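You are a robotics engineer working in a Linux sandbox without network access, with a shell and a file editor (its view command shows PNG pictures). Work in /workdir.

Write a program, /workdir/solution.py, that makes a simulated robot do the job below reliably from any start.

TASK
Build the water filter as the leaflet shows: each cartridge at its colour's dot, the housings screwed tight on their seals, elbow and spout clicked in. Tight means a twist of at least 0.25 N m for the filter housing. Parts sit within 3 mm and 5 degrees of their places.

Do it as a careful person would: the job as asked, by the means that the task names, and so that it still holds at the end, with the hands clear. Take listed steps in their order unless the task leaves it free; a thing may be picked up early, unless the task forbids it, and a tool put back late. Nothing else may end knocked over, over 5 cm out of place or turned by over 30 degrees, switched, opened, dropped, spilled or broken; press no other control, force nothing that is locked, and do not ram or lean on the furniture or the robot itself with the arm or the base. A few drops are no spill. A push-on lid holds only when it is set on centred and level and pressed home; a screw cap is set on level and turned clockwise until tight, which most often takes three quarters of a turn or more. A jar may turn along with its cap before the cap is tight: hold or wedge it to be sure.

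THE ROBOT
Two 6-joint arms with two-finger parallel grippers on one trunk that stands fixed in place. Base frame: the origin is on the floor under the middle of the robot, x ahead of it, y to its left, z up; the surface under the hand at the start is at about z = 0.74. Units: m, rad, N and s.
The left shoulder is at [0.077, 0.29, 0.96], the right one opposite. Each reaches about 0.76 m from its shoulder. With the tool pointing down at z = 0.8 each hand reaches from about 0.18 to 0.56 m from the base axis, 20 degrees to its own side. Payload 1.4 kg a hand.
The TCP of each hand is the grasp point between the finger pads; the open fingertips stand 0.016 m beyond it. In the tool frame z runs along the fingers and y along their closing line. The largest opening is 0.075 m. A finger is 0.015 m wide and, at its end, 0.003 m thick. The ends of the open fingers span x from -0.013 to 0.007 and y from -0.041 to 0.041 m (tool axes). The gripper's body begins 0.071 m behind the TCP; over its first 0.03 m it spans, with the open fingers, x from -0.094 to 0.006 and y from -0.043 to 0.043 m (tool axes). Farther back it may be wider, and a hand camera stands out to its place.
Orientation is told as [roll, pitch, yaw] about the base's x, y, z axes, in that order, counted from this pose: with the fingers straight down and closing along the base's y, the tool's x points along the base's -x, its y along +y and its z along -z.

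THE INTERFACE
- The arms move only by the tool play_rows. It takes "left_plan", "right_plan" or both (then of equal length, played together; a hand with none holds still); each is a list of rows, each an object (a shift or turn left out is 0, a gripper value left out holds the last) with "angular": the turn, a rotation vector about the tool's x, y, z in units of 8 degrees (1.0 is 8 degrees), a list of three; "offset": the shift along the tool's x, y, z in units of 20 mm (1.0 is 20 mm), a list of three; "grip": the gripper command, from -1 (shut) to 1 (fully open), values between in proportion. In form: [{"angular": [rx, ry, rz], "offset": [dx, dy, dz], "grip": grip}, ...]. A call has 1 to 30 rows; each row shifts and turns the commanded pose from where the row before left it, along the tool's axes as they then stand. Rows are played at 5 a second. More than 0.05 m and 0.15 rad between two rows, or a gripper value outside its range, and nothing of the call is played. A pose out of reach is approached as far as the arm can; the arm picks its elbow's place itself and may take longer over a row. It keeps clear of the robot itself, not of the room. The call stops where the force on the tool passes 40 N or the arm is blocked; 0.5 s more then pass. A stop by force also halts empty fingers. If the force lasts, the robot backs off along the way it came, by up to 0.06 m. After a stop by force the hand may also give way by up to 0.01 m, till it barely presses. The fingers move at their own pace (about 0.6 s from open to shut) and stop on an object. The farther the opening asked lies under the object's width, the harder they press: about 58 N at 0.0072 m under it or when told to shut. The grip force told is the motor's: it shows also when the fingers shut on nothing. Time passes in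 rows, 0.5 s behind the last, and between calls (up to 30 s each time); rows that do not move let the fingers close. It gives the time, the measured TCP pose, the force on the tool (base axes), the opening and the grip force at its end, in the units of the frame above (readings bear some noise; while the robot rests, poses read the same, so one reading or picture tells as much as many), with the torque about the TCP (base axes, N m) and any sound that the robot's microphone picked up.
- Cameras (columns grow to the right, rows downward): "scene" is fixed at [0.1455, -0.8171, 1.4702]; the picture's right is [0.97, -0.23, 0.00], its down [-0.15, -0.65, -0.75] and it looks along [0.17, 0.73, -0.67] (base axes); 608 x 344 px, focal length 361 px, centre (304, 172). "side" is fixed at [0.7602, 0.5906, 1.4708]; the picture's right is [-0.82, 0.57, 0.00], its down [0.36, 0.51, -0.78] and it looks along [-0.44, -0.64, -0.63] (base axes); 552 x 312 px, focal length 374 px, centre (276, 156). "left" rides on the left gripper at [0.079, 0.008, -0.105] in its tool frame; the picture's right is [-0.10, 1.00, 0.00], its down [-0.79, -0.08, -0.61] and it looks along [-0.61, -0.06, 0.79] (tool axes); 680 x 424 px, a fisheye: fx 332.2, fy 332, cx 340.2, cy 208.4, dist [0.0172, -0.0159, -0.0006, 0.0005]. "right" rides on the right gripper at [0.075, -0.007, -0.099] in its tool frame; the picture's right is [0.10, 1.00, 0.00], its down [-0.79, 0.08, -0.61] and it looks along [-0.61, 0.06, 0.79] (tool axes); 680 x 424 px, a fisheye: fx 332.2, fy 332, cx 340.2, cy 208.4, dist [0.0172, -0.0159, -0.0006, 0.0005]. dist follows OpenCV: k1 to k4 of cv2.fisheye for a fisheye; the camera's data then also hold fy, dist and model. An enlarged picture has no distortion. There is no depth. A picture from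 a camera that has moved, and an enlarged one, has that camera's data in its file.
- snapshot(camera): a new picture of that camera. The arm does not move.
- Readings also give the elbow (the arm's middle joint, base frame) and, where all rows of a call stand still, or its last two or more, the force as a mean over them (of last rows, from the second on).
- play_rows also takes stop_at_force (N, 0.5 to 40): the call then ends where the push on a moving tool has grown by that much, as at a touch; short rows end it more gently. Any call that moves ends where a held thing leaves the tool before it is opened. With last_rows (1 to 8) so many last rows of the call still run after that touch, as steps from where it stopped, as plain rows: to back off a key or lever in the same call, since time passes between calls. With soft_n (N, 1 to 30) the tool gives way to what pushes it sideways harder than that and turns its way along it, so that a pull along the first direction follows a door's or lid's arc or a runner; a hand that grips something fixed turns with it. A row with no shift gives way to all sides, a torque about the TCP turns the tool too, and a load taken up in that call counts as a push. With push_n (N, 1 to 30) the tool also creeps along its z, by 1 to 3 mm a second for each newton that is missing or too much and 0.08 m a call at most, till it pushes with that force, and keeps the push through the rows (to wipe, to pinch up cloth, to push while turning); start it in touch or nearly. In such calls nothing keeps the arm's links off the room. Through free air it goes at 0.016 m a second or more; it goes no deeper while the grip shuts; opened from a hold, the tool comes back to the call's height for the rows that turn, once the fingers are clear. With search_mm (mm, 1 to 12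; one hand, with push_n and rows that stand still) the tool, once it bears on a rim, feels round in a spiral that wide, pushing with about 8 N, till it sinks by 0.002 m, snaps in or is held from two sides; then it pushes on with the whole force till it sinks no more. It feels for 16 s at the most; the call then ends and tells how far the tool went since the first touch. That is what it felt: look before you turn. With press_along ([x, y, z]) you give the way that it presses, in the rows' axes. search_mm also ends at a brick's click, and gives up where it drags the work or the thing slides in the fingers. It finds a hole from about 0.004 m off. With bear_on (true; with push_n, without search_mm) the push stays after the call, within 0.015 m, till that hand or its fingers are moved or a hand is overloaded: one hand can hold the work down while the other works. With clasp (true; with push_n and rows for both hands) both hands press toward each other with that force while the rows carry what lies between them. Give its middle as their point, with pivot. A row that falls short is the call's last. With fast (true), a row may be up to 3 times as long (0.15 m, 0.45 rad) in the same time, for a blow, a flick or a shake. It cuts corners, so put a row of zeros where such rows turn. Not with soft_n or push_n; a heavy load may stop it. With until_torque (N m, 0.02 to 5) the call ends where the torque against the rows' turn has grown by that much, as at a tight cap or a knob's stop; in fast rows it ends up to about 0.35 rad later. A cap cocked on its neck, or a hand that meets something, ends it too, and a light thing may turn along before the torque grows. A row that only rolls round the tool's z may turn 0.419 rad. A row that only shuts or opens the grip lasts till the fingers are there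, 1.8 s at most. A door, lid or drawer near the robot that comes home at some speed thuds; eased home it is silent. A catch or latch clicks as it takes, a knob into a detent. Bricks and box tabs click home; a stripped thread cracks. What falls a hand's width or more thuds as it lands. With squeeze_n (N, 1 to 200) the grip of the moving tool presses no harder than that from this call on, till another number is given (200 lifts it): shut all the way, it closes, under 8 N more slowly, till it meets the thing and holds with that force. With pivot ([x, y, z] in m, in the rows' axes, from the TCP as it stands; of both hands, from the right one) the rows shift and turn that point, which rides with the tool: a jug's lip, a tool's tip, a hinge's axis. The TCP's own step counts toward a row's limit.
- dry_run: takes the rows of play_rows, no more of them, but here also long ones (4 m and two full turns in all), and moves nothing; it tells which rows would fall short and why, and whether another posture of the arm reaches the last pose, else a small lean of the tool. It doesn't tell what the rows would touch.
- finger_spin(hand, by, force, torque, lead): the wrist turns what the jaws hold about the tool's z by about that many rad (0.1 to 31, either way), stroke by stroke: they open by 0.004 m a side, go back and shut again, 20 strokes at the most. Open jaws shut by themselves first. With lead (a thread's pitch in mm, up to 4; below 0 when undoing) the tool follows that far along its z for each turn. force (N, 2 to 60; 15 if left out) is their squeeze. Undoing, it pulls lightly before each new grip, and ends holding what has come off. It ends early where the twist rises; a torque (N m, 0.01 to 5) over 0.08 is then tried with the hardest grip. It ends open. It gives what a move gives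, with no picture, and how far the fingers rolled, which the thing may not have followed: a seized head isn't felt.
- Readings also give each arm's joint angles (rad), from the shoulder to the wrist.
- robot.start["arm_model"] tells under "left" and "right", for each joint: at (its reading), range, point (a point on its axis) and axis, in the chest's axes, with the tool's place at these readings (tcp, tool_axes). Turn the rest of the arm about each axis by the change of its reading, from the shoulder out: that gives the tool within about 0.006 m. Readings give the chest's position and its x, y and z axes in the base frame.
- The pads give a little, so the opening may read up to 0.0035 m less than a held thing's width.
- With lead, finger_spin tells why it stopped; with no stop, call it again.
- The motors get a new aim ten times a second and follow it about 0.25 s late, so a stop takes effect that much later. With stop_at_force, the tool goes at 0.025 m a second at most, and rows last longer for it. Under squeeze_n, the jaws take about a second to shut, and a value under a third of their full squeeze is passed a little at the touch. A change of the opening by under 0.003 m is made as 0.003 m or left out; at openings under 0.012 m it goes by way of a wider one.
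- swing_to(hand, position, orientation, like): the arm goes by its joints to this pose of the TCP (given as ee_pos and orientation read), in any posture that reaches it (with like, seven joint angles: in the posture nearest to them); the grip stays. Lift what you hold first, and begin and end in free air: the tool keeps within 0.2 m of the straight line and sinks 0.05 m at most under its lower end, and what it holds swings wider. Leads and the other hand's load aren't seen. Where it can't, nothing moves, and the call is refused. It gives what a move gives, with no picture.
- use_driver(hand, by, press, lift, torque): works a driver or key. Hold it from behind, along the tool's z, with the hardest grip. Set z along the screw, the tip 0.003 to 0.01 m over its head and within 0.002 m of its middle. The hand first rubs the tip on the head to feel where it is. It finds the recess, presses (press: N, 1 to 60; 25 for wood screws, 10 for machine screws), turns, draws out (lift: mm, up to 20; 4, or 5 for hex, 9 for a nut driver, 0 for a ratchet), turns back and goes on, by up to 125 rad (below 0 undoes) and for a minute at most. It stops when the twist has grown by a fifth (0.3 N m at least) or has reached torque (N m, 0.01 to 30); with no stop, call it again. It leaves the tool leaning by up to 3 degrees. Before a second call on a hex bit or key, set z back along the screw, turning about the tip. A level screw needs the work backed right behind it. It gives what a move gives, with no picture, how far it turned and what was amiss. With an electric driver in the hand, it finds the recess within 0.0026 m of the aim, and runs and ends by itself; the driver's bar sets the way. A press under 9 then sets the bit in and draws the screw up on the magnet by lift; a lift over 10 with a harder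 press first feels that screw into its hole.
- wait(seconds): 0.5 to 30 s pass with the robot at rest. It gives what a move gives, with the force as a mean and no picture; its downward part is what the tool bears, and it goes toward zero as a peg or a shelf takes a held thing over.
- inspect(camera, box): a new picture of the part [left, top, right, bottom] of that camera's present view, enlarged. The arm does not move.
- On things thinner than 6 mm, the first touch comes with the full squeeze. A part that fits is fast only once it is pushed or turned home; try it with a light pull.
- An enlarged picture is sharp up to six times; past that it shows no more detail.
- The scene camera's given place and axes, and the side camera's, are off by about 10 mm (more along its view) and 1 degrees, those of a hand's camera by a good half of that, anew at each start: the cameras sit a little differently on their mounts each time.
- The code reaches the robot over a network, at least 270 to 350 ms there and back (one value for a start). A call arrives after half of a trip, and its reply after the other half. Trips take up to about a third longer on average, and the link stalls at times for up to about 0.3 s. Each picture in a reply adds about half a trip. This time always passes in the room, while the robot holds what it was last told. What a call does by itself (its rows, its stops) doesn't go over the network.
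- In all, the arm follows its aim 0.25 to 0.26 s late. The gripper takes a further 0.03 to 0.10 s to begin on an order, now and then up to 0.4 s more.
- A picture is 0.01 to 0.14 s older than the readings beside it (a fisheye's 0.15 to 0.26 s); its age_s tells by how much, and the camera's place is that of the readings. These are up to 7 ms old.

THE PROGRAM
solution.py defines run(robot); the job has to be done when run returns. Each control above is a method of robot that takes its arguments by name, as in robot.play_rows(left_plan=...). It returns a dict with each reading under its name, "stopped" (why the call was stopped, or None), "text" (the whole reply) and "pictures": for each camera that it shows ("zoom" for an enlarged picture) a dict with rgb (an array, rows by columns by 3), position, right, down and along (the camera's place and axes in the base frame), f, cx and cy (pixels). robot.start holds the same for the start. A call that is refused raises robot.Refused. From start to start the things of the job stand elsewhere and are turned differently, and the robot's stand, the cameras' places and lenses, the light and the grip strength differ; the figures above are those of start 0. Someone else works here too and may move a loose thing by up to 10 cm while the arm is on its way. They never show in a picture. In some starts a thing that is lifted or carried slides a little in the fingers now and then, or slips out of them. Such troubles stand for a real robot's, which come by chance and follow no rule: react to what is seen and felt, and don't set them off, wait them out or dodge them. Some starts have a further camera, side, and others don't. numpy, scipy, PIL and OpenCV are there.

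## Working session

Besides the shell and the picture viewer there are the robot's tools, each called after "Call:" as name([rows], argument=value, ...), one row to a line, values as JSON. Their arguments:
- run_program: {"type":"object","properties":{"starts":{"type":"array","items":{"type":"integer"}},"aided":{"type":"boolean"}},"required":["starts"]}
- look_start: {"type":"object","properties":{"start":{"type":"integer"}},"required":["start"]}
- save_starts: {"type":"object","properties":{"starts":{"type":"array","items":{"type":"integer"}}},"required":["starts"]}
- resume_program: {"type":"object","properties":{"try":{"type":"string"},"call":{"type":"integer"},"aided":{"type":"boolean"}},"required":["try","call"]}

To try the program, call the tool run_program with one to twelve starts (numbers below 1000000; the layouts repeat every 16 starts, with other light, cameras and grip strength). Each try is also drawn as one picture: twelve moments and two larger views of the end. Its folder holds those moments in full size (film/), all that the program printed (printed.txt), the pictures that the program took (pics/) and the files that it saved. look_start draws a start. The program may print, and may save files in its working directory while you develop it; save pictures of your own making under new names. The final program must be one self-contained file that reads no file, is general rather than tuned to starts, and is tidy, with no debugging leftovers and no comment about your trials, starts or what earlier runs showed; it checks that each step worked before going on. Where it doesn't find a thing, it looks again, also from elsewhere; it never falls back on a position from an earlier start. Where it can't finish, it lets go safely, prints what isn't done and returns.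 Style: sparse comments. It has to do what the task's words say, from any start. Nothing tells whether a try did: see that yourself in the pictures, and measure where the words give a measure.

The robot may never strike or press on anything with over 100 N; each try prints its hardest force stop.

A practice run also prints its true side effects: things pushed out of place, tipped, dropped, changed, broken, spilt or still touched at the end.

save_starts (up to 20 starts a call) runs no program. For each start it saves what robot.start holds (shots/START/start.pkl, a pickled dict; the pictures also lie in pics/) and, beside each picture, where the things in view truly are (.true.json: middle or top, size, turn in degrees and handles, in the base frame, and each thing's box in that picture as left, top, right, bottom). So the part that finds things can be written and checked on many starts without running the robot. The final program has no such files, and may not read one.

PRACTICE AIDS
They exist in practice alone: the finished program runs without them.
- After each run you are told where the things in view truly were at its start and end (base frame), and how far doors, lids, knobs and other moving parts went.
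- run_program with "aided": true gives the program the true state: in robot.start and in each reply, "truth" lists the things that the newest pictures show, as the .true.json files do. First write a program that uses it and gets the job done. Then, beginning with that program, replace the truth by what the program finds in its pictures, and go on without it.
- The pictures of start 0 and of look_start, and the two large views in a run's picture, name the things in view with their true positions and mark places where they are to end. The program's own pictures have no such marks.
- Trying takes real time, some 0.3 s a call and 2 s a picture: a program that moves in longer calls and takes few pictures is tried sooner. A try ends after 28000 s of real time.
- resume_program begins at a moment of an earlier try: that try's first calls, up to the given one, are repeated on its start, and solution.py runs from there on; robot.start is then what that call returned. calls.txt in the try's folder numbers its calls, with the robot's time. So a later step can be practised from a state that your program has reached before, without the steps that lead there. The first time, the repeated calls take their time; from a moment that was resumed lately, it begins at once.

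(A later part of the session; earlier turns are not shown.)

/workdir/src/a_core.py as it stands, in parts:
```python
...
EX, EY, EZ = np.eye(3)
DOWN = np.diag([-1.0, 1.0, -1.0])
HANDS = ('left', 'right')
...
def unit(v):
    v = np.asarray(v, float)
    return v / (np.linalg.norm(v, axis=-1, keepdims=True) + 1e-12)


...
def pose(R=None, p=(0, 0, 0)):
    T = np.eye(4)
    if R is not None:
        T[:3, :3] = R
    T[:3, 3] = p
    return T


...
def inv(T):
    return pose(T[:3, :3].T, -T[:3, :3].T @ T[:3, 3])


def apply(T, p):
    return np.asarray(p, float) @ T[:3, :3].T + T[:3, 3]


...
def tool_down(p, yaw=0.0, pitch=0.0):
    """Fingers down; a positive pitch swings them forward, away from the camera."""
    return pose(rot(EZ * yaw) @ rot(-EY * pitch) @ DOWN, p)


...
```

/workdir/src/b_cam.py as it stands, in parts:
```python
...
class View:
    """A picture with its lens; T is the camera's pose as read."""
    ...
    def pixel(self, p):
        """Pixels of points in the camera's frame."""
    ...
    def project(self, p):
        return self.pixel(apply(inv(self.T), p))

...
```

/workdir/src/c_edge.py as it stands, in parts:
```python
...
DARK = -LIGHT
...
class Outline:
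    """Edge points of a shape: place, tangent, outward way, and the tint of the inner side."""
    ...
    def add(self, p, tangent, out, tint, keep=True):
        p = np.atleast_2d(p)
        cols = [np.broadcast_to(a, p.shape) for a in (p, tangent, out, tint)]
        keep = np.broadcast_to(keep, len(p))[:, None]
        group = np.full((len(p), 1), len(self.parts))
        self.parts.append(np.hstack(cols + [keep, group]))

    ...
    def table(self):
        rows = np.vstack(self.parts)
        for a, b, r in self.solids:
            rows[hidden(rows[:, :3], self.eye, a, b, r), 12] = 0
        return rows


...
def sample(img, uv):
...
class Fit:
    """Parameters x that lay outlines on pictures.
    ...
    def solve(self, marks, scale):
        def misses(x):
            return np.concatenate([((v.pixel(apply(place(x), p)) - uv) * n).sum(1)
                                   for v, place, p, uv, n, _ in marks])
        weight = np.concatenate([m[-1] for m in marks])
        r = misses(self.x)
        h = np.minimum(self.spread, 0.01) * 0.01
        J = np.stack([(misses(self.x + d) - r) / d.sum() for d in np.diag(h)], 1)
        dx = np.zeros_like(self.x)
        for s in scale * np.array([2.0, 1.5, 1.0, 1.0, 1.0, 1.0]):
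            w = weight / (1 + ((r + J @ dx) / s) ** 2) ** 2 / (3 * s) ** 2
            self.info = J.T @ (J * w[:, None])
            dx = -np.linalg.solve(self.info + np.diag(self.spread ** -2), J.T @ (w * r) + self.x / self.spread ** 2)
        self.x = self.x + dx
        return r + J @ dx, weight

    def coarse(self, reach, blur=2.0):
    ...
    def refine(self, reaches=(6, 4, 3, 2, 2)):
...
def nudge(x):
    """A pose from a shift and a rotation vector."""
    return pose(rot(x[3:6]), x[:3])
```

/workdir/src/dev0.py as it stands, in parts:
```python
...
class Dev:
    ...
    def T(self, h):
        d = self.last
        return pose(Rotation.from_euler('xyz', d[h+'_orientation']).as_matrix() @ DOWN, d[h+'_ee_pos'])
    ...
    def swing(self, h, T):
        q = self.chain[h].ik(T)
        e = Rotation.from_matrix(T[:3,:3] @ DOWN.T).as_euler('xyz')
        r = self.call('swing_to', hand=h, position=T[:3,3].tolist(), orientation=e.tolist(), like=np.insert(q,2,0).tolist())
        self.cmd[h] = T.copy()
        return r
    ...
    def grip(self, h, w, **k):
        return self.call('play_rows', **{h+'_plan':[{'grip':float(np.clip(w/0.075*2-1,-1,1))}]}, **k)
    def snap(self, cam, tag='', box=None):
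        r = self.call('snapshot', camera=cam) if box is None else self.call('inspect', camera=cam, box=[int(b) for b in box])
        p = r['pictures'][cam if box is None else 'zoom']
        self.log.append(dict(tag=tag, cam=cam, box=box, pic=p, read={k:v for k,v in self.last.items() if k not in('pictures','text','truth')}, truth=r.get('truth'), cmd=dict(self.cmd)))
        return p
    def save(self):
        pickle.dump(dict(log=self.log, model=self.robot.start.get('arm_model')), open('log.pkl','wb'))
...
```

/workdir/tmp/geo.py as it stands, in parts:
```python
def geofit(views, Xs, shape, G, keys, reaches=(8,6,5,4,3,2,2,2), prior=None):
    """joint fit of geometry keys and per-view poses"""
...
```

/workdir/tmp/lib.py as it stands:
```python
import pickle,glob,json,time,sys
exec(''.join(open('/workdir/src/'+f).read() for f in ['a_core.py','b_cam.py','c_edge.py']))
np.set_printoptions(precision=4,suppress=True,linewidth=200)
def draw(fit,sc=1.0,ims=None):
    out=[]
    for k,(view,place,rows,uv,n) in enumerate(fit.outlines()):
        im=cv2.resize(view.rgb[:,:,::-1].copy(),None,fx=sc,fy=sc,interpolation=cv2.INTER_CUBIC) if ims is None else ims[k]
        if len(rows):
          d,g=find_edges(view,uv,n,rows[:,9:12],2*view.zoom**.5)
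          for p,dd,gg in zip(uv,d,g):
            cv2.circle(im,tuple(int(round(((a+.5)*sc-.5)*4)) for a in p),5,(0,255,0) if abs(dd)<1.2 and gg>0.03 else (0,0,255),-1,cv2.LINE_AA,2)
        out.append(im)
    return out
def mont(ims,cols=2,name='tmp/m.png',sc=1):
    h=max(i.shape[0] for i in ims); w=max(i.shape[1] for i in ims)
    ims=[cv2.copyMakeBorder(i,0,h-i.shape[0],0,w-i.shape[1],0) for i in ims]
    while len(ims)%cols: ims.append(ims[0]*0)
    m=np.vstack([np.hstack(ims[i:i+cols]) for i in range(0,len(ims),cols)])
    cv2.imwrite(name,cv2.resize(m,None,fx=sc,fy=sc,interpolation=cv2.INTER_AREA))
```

View /workdir/tmp/m.png

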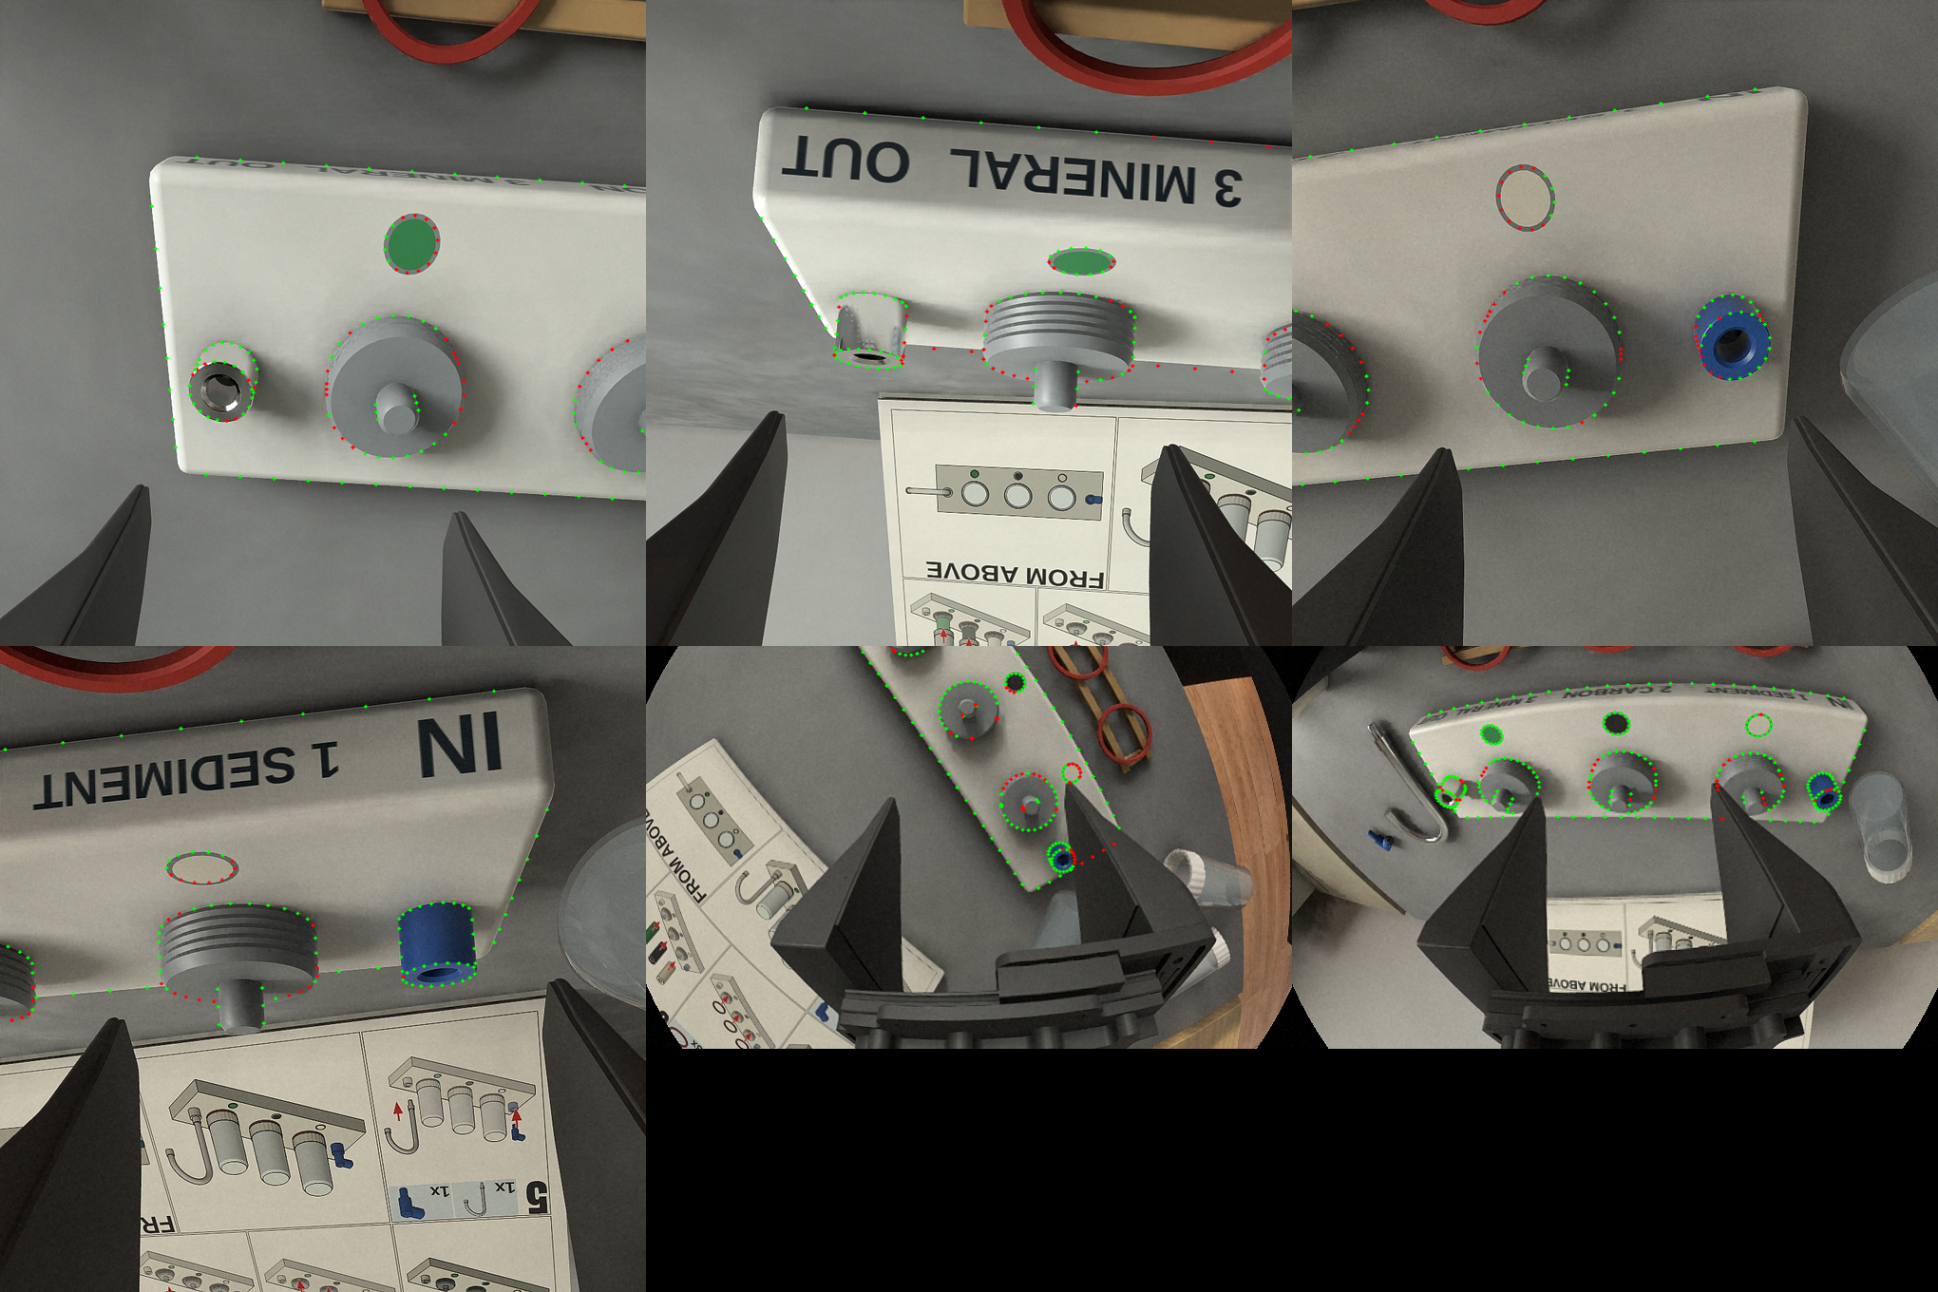

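```bash
cd /workdir
cat > exp1.py <<'EOF'
def run(robot):
    d = Dev(robot)
    d.swing('right', tool_down([0.30,-0.45,1.0],0,0.3))
    d.swing('left', tool_down([0.45,0.1,0.93],0,0.55))
    for w in (0.075,0.04,0.0):
        d.grip('left',w)
        d.snap('left','w%d'%(w*1000))
        d.snap('left','wz%d'%(w*1000),box=[170,120,510,424])
        d.snap('left','wzz%d'%(w*1000),box=[235,140,445,260])
    d.grip('left',0.075)
    for k,(yaw,pitch) in enumerate([(0,0),(1.57,0),(-1.57,0)]):
        d.swing('right', tool_down([0.33,-0.14,0.95],yaw,pitch))
        for z in (0,1):
            d.swing('left', tool_down([0.33,0.08,0.99+z*0.1],-1.57,0.6))
            v=View(d.snap('left','g%d%d'%(k,z))); uv=v.project(apply(d.T('right'),[-0.02,0,-0.05]))
            d.snap('left','gz%d%d'%(k,z),box=[uv[0]-130,uv[1]-110,uv[0]+130,uv[1]+110])
    d.save()
EOF
cat src/a_core.py src/b_cam.py src/dev0.py exp1.py > solution.py
```

```text
(no output)
```

Call:
run_program(starts=[4])

```text
start 4: the program ran to its end; ended at 33 s after 36 calls; force stops 0; side effects: none; picture: runs/006_start4/film.png
truly, at the start (base frame, m): water filter base middle [0.491, 0.054, 0.77], turned -89.0 degrees; red seal middle [0.36, 0.074, 0.751], turned -90.0 degrees; white filter cartridge middle [0.456, -0.34, 0.789], turned 118.0 degrees; red seal middle [0.36, -0.016, 0.751], turned -90.0 degrees; black filter cartridge middle [0.372, -0.185, 0.789], turned -150.0 degrees; red seal middle [0.36, -0.106, 0.751], turned -90.0 degrees; green filter cartridge middle [0.357, -0.326, 0.789], turned 12.0 degrees; filter housing middle [0.356, 0.335, 0.769], turned 27.0 degrees; filter housing middle [0.505, 0.492, 0.769], turned 94.0 degrees; filter housing middle [0.508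, 0.314, 0.769], turned 20.0 degrees; swan-neck spout middle [0.558, -0.195, 0.747], turned -94.0 degrees; blue inlet elbow middle [0.569, -0.308, 0.748], turned -119.0 degrees; wooden rest middle [0.36, -0.016, 0.744], turned -90.0 degrees
truly, at the end (base frame, m): water filter base middle [0.491, 0.054, 0.77], turned -89.0 degrees; red seal middle [0.36, 0.074, 0.751], turned -90.0 degrees; white filter cartridge middle [0.456, -0.34, 0.789], turned 118.0 degrees; red seal middle [0.36, -0.016, 0.751], turned -90.0 degrees; black filter cartridge middle [0.372, -0.185, 0.789], turned -150.0 degrees; red seal middle [0.36, -0.106, 0.751], turned -90.0 degrees; green filter cartridge middle [0.357, -0.326, 0.789], turned 12.0 degrees; filter housing middle [0.356, 0.335, 0.769], turned 27.0 degrees; filter housing middle [0.505, 0.492, 0.769], turned 94.0 degrees; filter housing middle [0.508, 0.314, 0.769], turned 20.0 degrees; swan-neck spout middle [0.558, -0.195, 0.747], turned -94.0 degrees; blue inlet elbow middle [0.569, -0.308, 0.748], turned -119.0 degrees; wooden rest middle [0.36, -0.016, 0.744], turned -90.0 degrees
```

```bash
cd /workdir; cat > tmp/g4.py <<'EOF'
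exec(open('tmp/lib.py').read())
L=pickle.load(open('runs/006_start4/log.pkl','rb'))['log']
g=lambda im:(255*(im[:,:,::-1]/255.)**.6).astype(np.uint8)
mont([g(l['pic']['rgb']) for l in L if l['tag'] in('wz75','wz40','wz0','gz00','gz10','gz20')],3,sc=.95)
EOF
python3 tmp/g4.py
```

```text
(no output)
```

View /workdir/tmp/m.png

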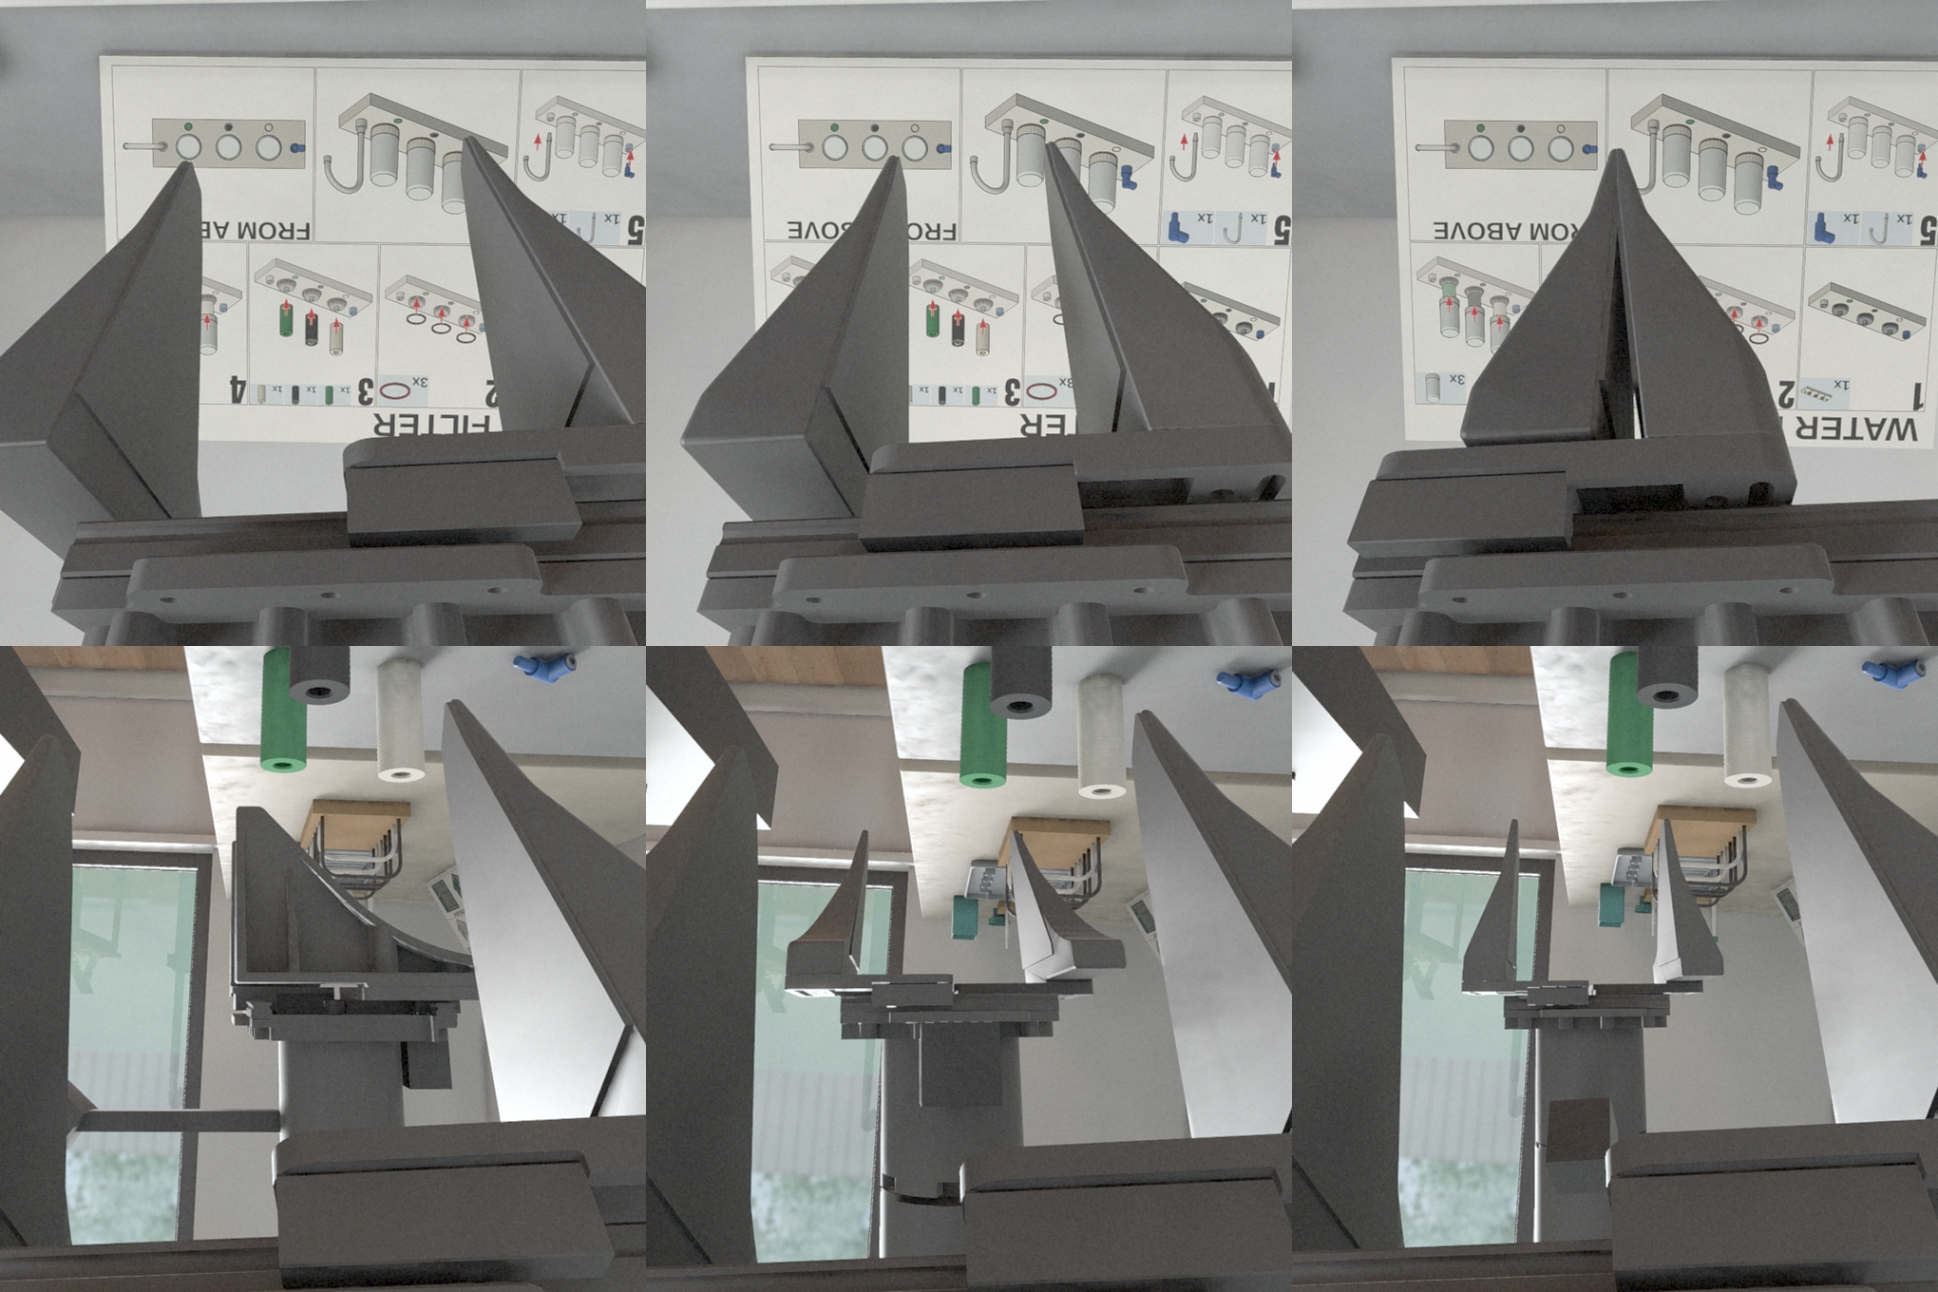

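```bash
cd /workdir; cat > tmp/g5.py <<'EOF'
exec(open('tmp/lib.py').read()); exec(open('tmp/geo.py').read())
ZA=[.0155,.008,0,-.008,-.02,-.04,-.058]; ZB=[.0155,.008,0,-.01,-.02,-.03,-.038]
F={}
for i,t in enumerate([.0025,.004,.006,.0075,.012,.019,.025]): F['t%d'%i]=t
for i,x in enumerate([-.007,-.013,-.02,-.03,-.04,-.053,-.067]): F['x%d'%i]=x
F.update(tip=.016,xf=.006,ti=0.0,tb=0.0)
def finger_shape(eye,F,w=.075):
    o=Outline(eye)
    for s in (1,-1):
        A=np.array([[F['xf'],s*(w/2+F['t%d'%i]),z] for i,z in enumerate(ZA)])
        Bp=np.array([[F['x%d'%i],s*(w/2+F['ti']+F['tb']*(0.016-z)/.05),z] for i,z in enumerate(ZB)])
        for P,out in ((A,[0,s,0]),(Bp,[0,-s,0])):
            for a,b in zip(P[:-1],P[1:]):
                t=(np.arange(4)[:,None]+.5)/4
                o.add(a+t*(b-a),unit(b-a),out,DARK)
        o.add([[F['xf']-.001,s*(w/2+t),F['tip']] for t in (.0008,.0012,.0016)],EY,EZ,DARK)
    return o.table()
def toolT(d,h): return pose(Rotation.from_euler('xyz',d[h+'_orientation']).as_matrix()@DOWN,d[h+'_ee_pos'])
if __name__=='__main__':
  views=[];Xs=[];X0s=[];ws=[]
  for s in range(16):
    d=pickle.load(open(f'shots/{s}/start.pkl','rb'))
    for h in HANDS:
        v=View(d['pictures'][h]); X0=inv(v.T)@toolT(d,h); views.append(v); X0s.append(X0)
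  L=pickle.load(open('runs/006_start4/log.pkl','rb'))['log']
  for l in L:
    if l['tag'] in('wz75','w75','gz00'):
        v=View(l['pic']); views.append(v); X0s.append(inv(v.T)@toolT(l['read'],'left'))
  for it in range(4):
    Xs=[];dx=[]
    for v,X0 in zip(views,X0s):
        f=Fit([(v,lambda e:finger_shape(e,F),lambda x,X0=X0:nudge(x)@X0)],[.004]*3+[.006]*3)
        f.coarse(26,2); f.refine((10,8,6,4,3,2)); Xs.append(nudge(f.x)@X0); dx.append(np.r_[(inv(Xs[-1])[:3,3]-inv(X0)[:3,3])*1000,np.degrees(f.x[3:]),f.share])
    F,Xs=geofit(views,Xs,finger_shape,F,[k for k in F if k not in('tip','xf','ti','tb')],(5,4,3,2))
    dx=np.array(dx); print(dx[:32].mean(0),dx[:32].std(0))
  print(dx.round(2))
  ims=[]
  for i in (0,5,32,33,34,9): ims+=draw(Fit([(views[i],lambda e:finger_shape(e,F),lambda x:Xs[i])],[1]),1.0)
  mont(ims,3,sc=.95)
EOF
python3 tmp/g5.py | sed 's/np.float64//g'
```

```text
0.492 {'t0': (1.9), 't1': (3.22), 't2': (4.75), 't3': (6.01), 't4': (10.05), 't5': (18.73), 't6': (24.85), 'x0': (-7.94), 'x1': (-15.03), 'x2': (-21.49), 'x3': (-27.68), 'x4': (-34.97), 'x5': (-54.27), 'x6': (-66.54), 'tip': 16.0, 'xf': 6.0, 'ti': 0.0, 'tb': 0.0}
[ 0.8897 -0.6813  0.6787 -0.0184  0.015   0.007   0.3832] [2.5543 2.5089 1.365  0.0437 0.0493 0.0187 0.1317]
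0.566 {'t0': (1.14), 't1': (2.55), 't2': (4.03), 't3': (5.25), 't4': (9.22), 't5': (17.78), 't6': (24.73), 'x0': (-9.97), 'x1': (-17.14), 'x2': (-23.04), 'x3': (-29.48), 'x4': (-35.61), 'x5': (-54.5), 'x6': (-67.0), 'tip': 16.0, 'xf': 6.0, 'ti': 0.0, 'tb': 0.0}
[ 0.0661 -0.4911  0.7388 -0.0005  0.0049 -0.0039  0.5396] [3.3464 2.5087 2.904  0.0568 0.0614 0.0525 0.2487]
0.545 {'t0': (0.85), 't1': (2.22), 't2': (3.67), 't3': (4.86), 't4': (8.76), 't5': (17.21), 't6': (24.55), 'x0': (-11.36), 'x1': (-18.59), 'x2': (-24.34), 'x3': (-30.89), 'x4': (-36.83), 'x5': (-53.41), 'x6': (-67.7), 'tip': 16.0, 'xf': 6.0, 'ti': 0.0, 'tb': 0.0}
[-0.1947 -0.517   0.5423 -0.0055  0.0048 -0.0007  0.5252] [3.1803 2.579  2.5902 0.0688 0.0631 0.0438 0.2454]
0.533 {'t0': (0.72), 't1': (2.07), 't2': (3.52), 't3': (4.72), 't4': (8.58), 't5': (17.01), 't6': (24.43), 'x0': (-12.15), 'x1': (-19.29), 'x2': (-25.05), 'x3': (-31.62), 'x4': (-37.5), 'x5': (-50.58), 'x6': (-69.88), 'tip': 16.0, 'xf': 6.0, 'ti': 0.0, 'tb': 0.0}
[-0.2178 -0.4278  0.3185 -0.0072  0.0086  0.0033  0.4917] [2.8929 2.6853 1.8174 0.0599 0.065  0.0501 0.2342]
[[-2.26 -1.79 -0.74  0.02  0.   -0.04  0.24]
 [ 4.27  0.98  0.23 -0.05 -0.04 -0.02  0.24]
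 [ 0.75 -3.67  4.29 -0.05  0.1  -0.01  0.59]
 [ 1.87  4.33 -1.68  0.04 -0.13 -0.11  0.76]
 [-0.62  3.71  0.91  0.   -0.09 -0.04  0.34]
 [ 0.14  1.63  0.05 -0.   -0.03  0.02  0.15]
 [ 0.76  3.53 -0.73  0.01 -0.06  0.01  0.22]
 [ 5.61  2.52  1.   -0.14 -0.07  0.03  0.76]
 [ 2.13  2.39  1.29 -0.09 -0.02  0.04  0.45]
 [ 1.27  1.82  0.5  -0.03 -0.04  0.01  0.12]
 [-1.45 -4.16  1.45 -0.    0.07 -0.02  0.48]
 [ 3.22 -1.16 -3.08 -0.07  0.02  0.01  0.71]
 [-2.06 -0.86  1.36 -0.08 -0.01  0.01  0.85]
 [ 1.15 -0.64  0.53 -0.   -0.01 -0.02  0.27]
 [-3.76  0.95 -1.52  0.09 -0.03 -0.    0.23]
 [ 4.87  2.51 -0.   -0.16 -0.05  0.03  0.82]
 [-0.16 -3.02 -1.68  0.01  0.07  0.03  0.24]
 [ 2.66 -2.67 -0.15 -0.02  0.06  0.09  0.72]
 [-0.79 -4.4   1.49 -0.04  0.07 -0.07  0.42]
 [-3.59 -1.1   1.    0.06  0.01 -0.04  0.42]
 [-0.29 -2.45 -0.72  0.03  0.05 -0.01  0.24]
 [-2.01 -3.11  2.12  0.05  0.03 -0.07  0.32]
 [ 0.31 -0.38  0.84  0.05  0.05  0.06  0.38]
 [-0.69  1.52  3.26 -0.01 -0.03  0.02  0.41]
 [-3.28  0.01 -2.53  0.06 -0.03  0.    0.5 ]
 [ 4.34 -3.36 -1.73 -0.05  0.11  0.02  0.68]
 [-4.45  1.2   0.39  0.04  0.02  0.13  0.41]
 [-5.43  0.36  2.59  0.09  0.07  0.08  0.79]
 [-4.82  3.31 -2.49  0.04 -0.11 -0.05  0.83]
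 [-2.04 -2.21  2.54  0.03  0.13  0.07  0.84]
 [-3.79 -4.38 -1.98  0.01  0.03 -0.08  0.82]
 [ 1.16 -5.1   3.38 -0.05  0.11  0.03  0.46]
 [-1.29 -1.25  2.5   0.02 -0.01 -0.04  0.46]
 [ 0.43 -2.55  1.28  0.01  0.05  0.05  0.32]
 [-3.31  0.51  0.66  0.02 -0.04 -0.04  0.22]]
```

View /workdir/tmp/m.png

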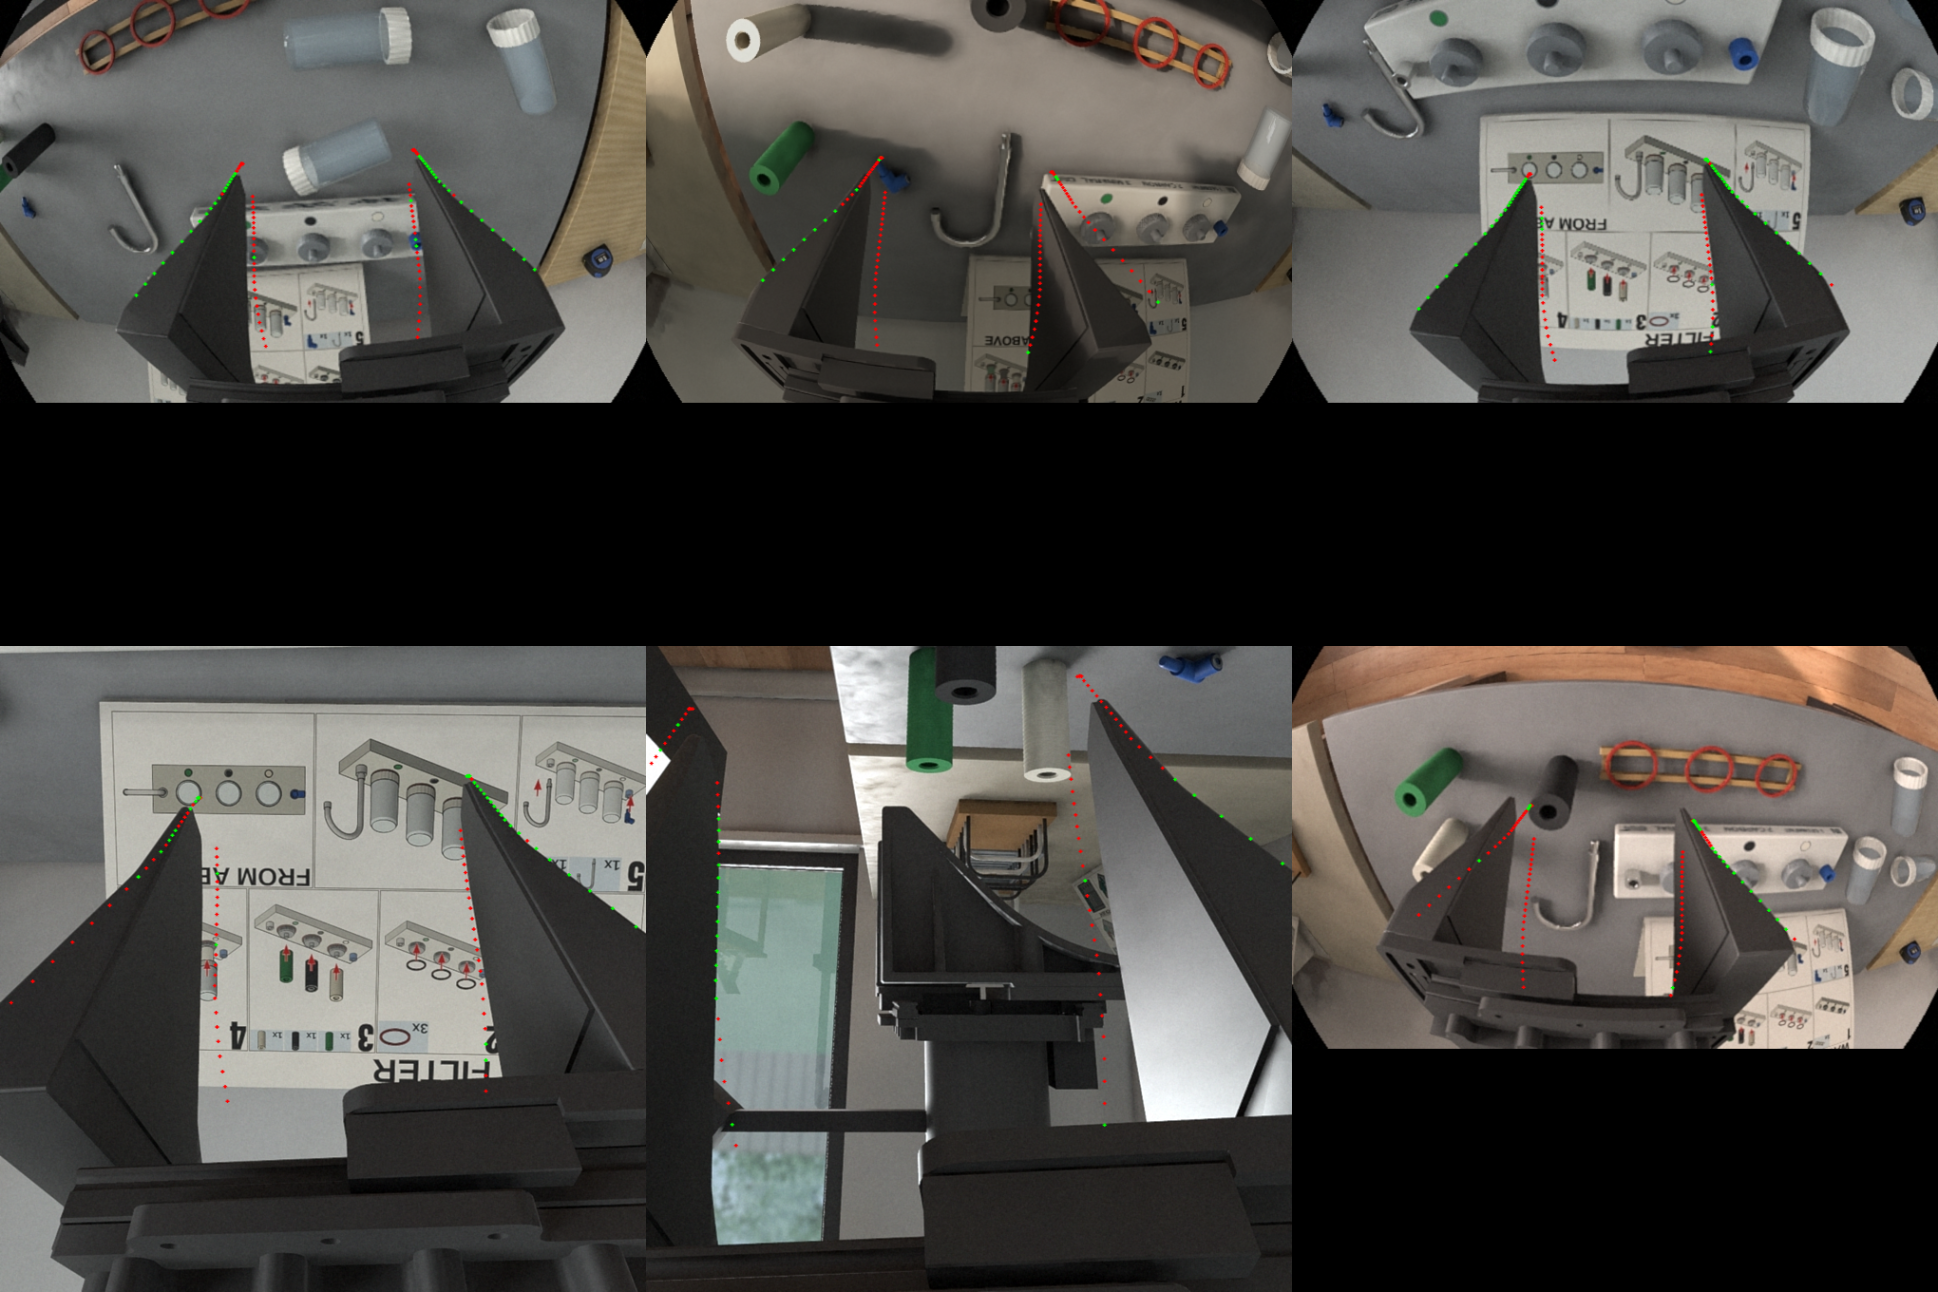

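```bash
cd /workdir; cat > tmp/g6.py <<'EOF'
__name__='x'
exec(open('tmp/g5.py').read())
L={l['tag']:l for l in pickle.load(open('runs/006_start4/log.pkl','rb'))['log']}
phi=np.radians(np.arange(-28,-66,-0.5)); m=np.arange(-1.0,1.0,0.0005)
res={}
for t in ('w75','w40','w0','wz75','wz40','wz0'):
    l=L[t]; v=View(l['pic']); X=inv(v.T)@toolT(l['read'],'left'); w=l['read']['left_gripper_width']
    d=np.stack(np.broadcast_arrays(np.sin(phi)[:,None],m[None],np.cos(phi)[:,None]),-1)
    uv=v.pixel(d@X[:3,:3].T); im=sample(v.soft,uv).mean(2)
    res[t]=(w,im,inv(X)[:3,3],(uv[...,0]>0)&(uv[...,0]<v.w))
    print(t,w,inv(X)[:3,3])
def runs(t,i):
    w,im,c,ok=res[t]; k=(im[i]<75)
    k=cv2.morphologyEx(k.astype(np.uint8)[None],cv2.MORPH_OPEN,np.ones((1,9)))[0]
    e=np.flatnonzero(np.diff(np.r_[0,k,0])); return [(m[min(a,len(m)-1)],m[b-1]) for a,b in e.reshape(-1,2)]
for i in range(0,len(phi),2):
    out=[]
    try:
        a=sorted(sorted(runs('wz75',i),key=lambda r:r[0]-r[1])[:2]); b=sorted(sorted(runs('wz40',i),key=lambda r:r[0]-r[1])[:2])
        w1,w2=res['wz75'][0],res['wz40'][0]; c=res['wz75'][2]
        for e0,e1 in ((0,1),(1,0)):   # outer, inner
            s1=a[1][e1]-a[0][e0]; s2=b[1][e1]-b[0][e0]; R=(w1-w2)/(s1-s2)
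            out+=[c[0]+R*np.sin(phi[i]),(R*s1-w1)/2,c[2]+R*np.cos(phi[i]),c[1]+R*(a[1][e1]+a[0][e0])/2]
        print(round(np.degrees(phi[i]),1),(np.array(out)*1000).round(1))
    except Exception as e: pass
EOF
python3 tmp/g6.py
```

```text
w75 0.075 [ 0.0786  0.0079 -0.1047]
w40 0.04 [ 0.0786  0.0079 -0.1048]
w0 0.0 [ 0.0784  0.008  -0.1047]
wz75 0.075 [ 0.0786  0.0079 -0.1047]
wz40 0.04 [ 0.0786  0.0079 -0.1048]
wz0 0.0 [ 0.0785  0.008  -0.1047]
-29.0 [-33858.1   3340.   61118.7 -20099.6  17046.9  -1315.  -30716.4  10087.9]
-32.0 [-12286.2   2540.8  19683.1   -202.1   5377.8  -1035.   -8585.2     40.4]
-33.0 [7.1 2.6 5.5 1.6 5.8 0.3 7.3 1.1]
-34.0 [6.8 3.5 1.8 1.5 2.3 0.7 8.4 1.3]
-35.0 [ 6.5  4.3 -1.7  1.4 -2.2  1.4 10.7  1.1]
-36.0 [ 6.5  5.  -5.5  1.4 -6.6  2.1 12.6  1. ]
-37.0 [  6.2   5.8  -8.6   1.3 -10.9   2.9  14.    0.8]
-38.0 [  6.9   6.1 -12.9   1.4 -14.3   3.6  14.2   0.7]
-39.0 [  6.8   6.7 -16.1   1.4 -17.8   4.4  14.3   0.6]
-40.0 [  6.9   7.3 -19.3   1.4 -20.7   4.9  13.7   0.6]
-41.0 [  6.9   8.4 -22.3   1.4 -24.4   5.7  13.8   0.5]
-42.0 [  7.3   9.5 -25.5   1.4 -28.8   6.6  14.6   0.5]
-43.0 [  7.7  10.6 -28.6   1.6 -31.9   7.3  13.8   0.2]
-44.0 [  7.4  11.8 -31.    1.4 -36.1   8.1  14.1   0. ]
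-45.0 [  7.6  12.8 -33.7   1.5 -39.8   8.9  13.7  -0.1]
-46.0 [  7.8  13.8 -36.3   1.6 -43.6   9.8  13.3  -0.2]
-47.0 [  7.3  15.  -38.2   1.4 -47.2  10.5  12.6  -0.2]
-48.0 [  7.6  15.8 -40.8   1.5 -51.1  11.4  12.1  -0.4]
-49.0 [  7.6  16.8 -43.    1.4 -57.6  12.9  13.7  -0.4]
-50.0 [  7.8  17.6 -45.2   1.5 -61.1  13.8  12.5  -0.8]
-51.0 [  7.3  18.9 -47.    1.4 -65.3  14.7  11.9  -0.9]
-52.0 [ 30.3   6.9 -67.    9.1 -70.5  15.9  11.8  -1.1]
-53.0 [ 44.3  -0.5 -78.8  13.9 -74.6  16.7  10.7  -1.1]
-54.0 [ 43.2   0.6 -79.   13.5 -78.7  17.5   9.6  -1.3]
-55.0 [ 50.8  -3.5 -85.2   7.9 -84.8  19.1   9.7  -1.5]
-56.0 [ 49.7  -2.6 -85.2   7.9 -89.6  20.2   8.8  -1.7]
-57.0 [ 48.5  -1.7 -85.2   7.9 -95.6  21.5   8.4  -1.8]
-58.0 [ 47.4  -0.7 -85.2   7.9 -10.    2.  -49.3  12.8]
-59.0 [ 46.4   0.1 -85.3   7.9 -10.    1.9 -51.4  13.2]
-60.0 [ 45.6   0.6 -85.6   7.9 -10.4   2.  -53.3  13.4]
-61.0 [ 44.9   1.  -86.    7.9 -10.9   2.1 -55.1  13.7]
-62.0 [ 43.9   1.8 -86.2   7.9 -11.5   2.2 -56.8  14. ]
-63.0 [ 43.4   2.  -86.8   7.9 -11.7   2.2 -58.7  14.3]
-64.0 [ 31.2   7.4 -81.6  15.6 -12.1   2.2 -60.5  14.6]
```

```bash
cd /workdir; sed -i 's/im\[i\]<75/im[i]<112/; s/ones((1,9))/ones((1,25))/; s/range(0,len(phi),2)/range(6,len(phi),3)/' tmp/g6.py; python3 tmp/g6.py | tail -n +7
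```

```text
-31.0 [ 12096.1 -14090.  -20105.3   9288.8     -inf      inf      inf     -inf]
-32.5 [ 12615.6 -14714.2 -19783.8   8664.6  37689.6 -25640.  -59142.1  11155.4]
-34.0 [ 19650.3 -22988.8 -29121.   12056.7    680.8   -444.3   -997.5    168.7]
-35.5 [-67.1 124.2  99.6 -81.3 -78.4  62.8 115.3 -34.6]
-37.0 [ 245.1 -131.8 -325.7  190.3  223.9  -51.2 -297.5  122.3]
-38.5 [ 4040.  -2204.3 -5084.9  4204.8   222.9   -48.1  -286.1   120.4]
-40.0 [  -42.7    26.6    39.8  -116.6  1125.   -258.1 -1351.7   981.4]
-41.5 [  6.8   9.4 -23.5   1.4 -12.   -0.1  -2.3   1.4]
-43.0 [  7.8  10.7 -28.7   1.6 -14.8   0.1  -4.5   1.4]
-44.5 [  7.9  12.3 -32.7   1.4 -17.2   0.1  -7.2   1.3]
-46.0 [  8.4  13.7 -36.9   1.6 -19.8   0.4  -9.7   1.4]
-47.5 [  7.4  15.7 -39.5   1.3 -22.8   0.6 -11.8   1.4]
-49.0 [  8.1  16.6 -43.5   1.4 -34.1   2.5  -6.8   2.5]
-50.5 [  2.8  22.2 -42.2   0.9 -27.1   0.9 -17.6   1.4]
-52.0 [ 31.6   6.2 -68.    9.4 -29.6   1.  -20.2   1.3]
-53.5 [ 43.7   0.2 -78.9  13.6 -32.2   1.3 -22.7   1.4]
-55.0 [ 50.6  -3.4 -85.1   7.9 -34.3   1.4 -25.7   1.4]
-56.5 [ 49.   -2.  -85.1   7.9 -36.5   1.5 -28.5   1.4]
-58.0 [ 47.3  -0.6 -85.1   7.9 -39.    1.7 -31.2   1.4]
-59.5 [ 45.8   0.5 -85.4   7.9 -36.7   0.3 -36.8   1.7]
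-61.0 [ 44.7   1.2 -85.9   7.9 -47.9   2.7 -34.6   0.5]
-62.5 [ 43.6   1.9 -86.5   7.9 -56.1   4.  -34.6  -0.4]
-64.0 [ 42.9   2.2 -87.3   7.9 -46.2   1.6 -43.8   1.6]/workdir/tmp/g6.py:22: RuntimeWarning: divide by zero encountered in scalar divide
  s1=a[1][e1]-a[0][e0]; s2=b[1][e1]-b[0][e0]; R=(w1-w2)/(s1-s2)
```

```bash
cd /workdir; python3 - <<'EOF'
s=open('src/c_edge.py').read()
s=s.replace("/ (3 * s) ** 2","/ 1.5 ** 2")
open('src/c_edge.py','w').write(s)
s=open('tmp/g5.py').read()
s=s.replace("ZA=[.0155,.008,0,-.008,-.02,-.04,-.058]; ZB=[.0155,.008,0,-.01,-.02,-.03,-.038]","ZA=[.015,.008,0,-.008,-.016,-.03,-.045]; ZB=[.015,.008,0,-.008,-.016,-.025,-.035]")
s=s.replace("[.0025,.004,.006,.0075,.012,.019,.025]","[.0018,.003,.0045,.006,.0074,.0127,.019]").replace("[-.007,-.013,-.02,-.03,-.04,-.053,-.067]","[-.003,-.008,-.014,-.022,-.029,-.037,-.043]").replace("tb=0.0","tb=0.0015")
s=s.replace("print(dx.round(2))","print(dx[:,-1].round(2)); print(dx[[8,32,33,34]].round(2))").replace("not in('tip','xf','ti','tb')","not in('tip','xf','ti')")
open('tmp/g5.py','w').write(s)
EOF
python3 tmp/g5.py | sed 's/np.float64//g'
```

```text
0.818 {'t0': (0.76), 't1': (3.09), 't2': (4.52), 't3': (6.0), 't4': (7.39), 't5': (13.2), 't6': (19.6), 'x0': (4.31), 'x1': (-7.98), 'x2': (-16.17), 'x3': (-23.1), 'x4': (-29.0), 'x5': (-35.94), 'x6': (-43.54), 'tip': 16.0, 'xf': 6.0, 'ti': 0.0, 'tb': (1.5)}
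[-0.3292 -0.3621 -3.3914  0.0098 -0.0251 -0.0213  0.7951] [4.7516 3.892  5.6623 0.1127 0.0981 0.103  0.0911]
0.812 {'t0': (0.33), 't1': (3.19), 't2': (4.63), 't3': (6.13), 't4': (7.53), 't5': (13.38), 't6': (19.81), 'x0': (9.88), 'x1': (-7.75), 'x2': (-16.09), 'x3': (-23.07), 'x4': (-29.06), 'x5': (-36.08), 'x6': (-43.78), 'tip': 16.0, 'xf': 6.0, 'ti': 0.0, 'tb': (1.66)}
[-0.0526 -0.2775 -2.8629  0.0898 -0.0452 -0.0364  0.8285] [4.882  3.8126 5.9363 0.1295 0.1267 0.1751 0.1114]
0.805 {'t0': (-0.13), 't1': (3.25), 't2': (4.69), 't3': (6.19), 't4': (7.59), 't5': (13.44), 't6': (19.9), 'x0': (14.51), 'x1': (-7.45), 'x2': (-15.93), 'x3': (-22.99), 'x4': (-29.03), 'x5': (-36.11), 'x6': (-43.88), 'tip': 16.0, 'xf': 6.0, 'ti': 0.0, 'tb': (1.75)}
[ 0.1671 -0.2768 -3.0527  0.105  -0.0441 -0.0355  0.8175] [4.8827 3.821  5.9543 0.1265 0.1235 0.1685 0.1122]
0.792 {'t0': (-0.58), 't1': (3.31), 't2': (4.75), 't3': (6.26), 't4': (7.66), 't5': (13.5), 't6': (19.99), 'x0': (17.07), 'x1': (-7.03), 'x2': (-15.6), 'x3': (-22.73), 'x4': (-28.82), 'x5': (-35.91), 'x6': (-43.74), 'tip': 16.0, 'xf': 6.0, 'ti': 0.0, 'tb': (1.81)}
[ 0.058  -0.123  -2.8841  0.1084 -0.0438 -0.0325  0.8032] [4.6323 3.7597 5.8568 0.1279 0.1211 0.1625 0.1339]
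[0.8  0.16 0.86 0.85 0.86 0.83 0.84 0.86 0.86 0.83 0.85 0.82 0.87 0.86 0.79 0.86 0.81 0.77 0.78 0.78 0.86 0.81 0.87 0.78 0.86 0.49 0.8  0.84 0.87 0.87 0.79 0.87 0.88 0.88 0.55]
[[-0.95 -1.33  2.18 -0.08 -0.02 -0.06  0.86]
 [-0.71 -1.2   2.11 -0.1  -0.01 -0.13  0.88]
 [-0.67 -1.23  1.9  -0.14  0.02 -0.12  0.88]
 [-1.11 -1.69  1.91 -0.02 -0.05 -0.26  0.55]]
```

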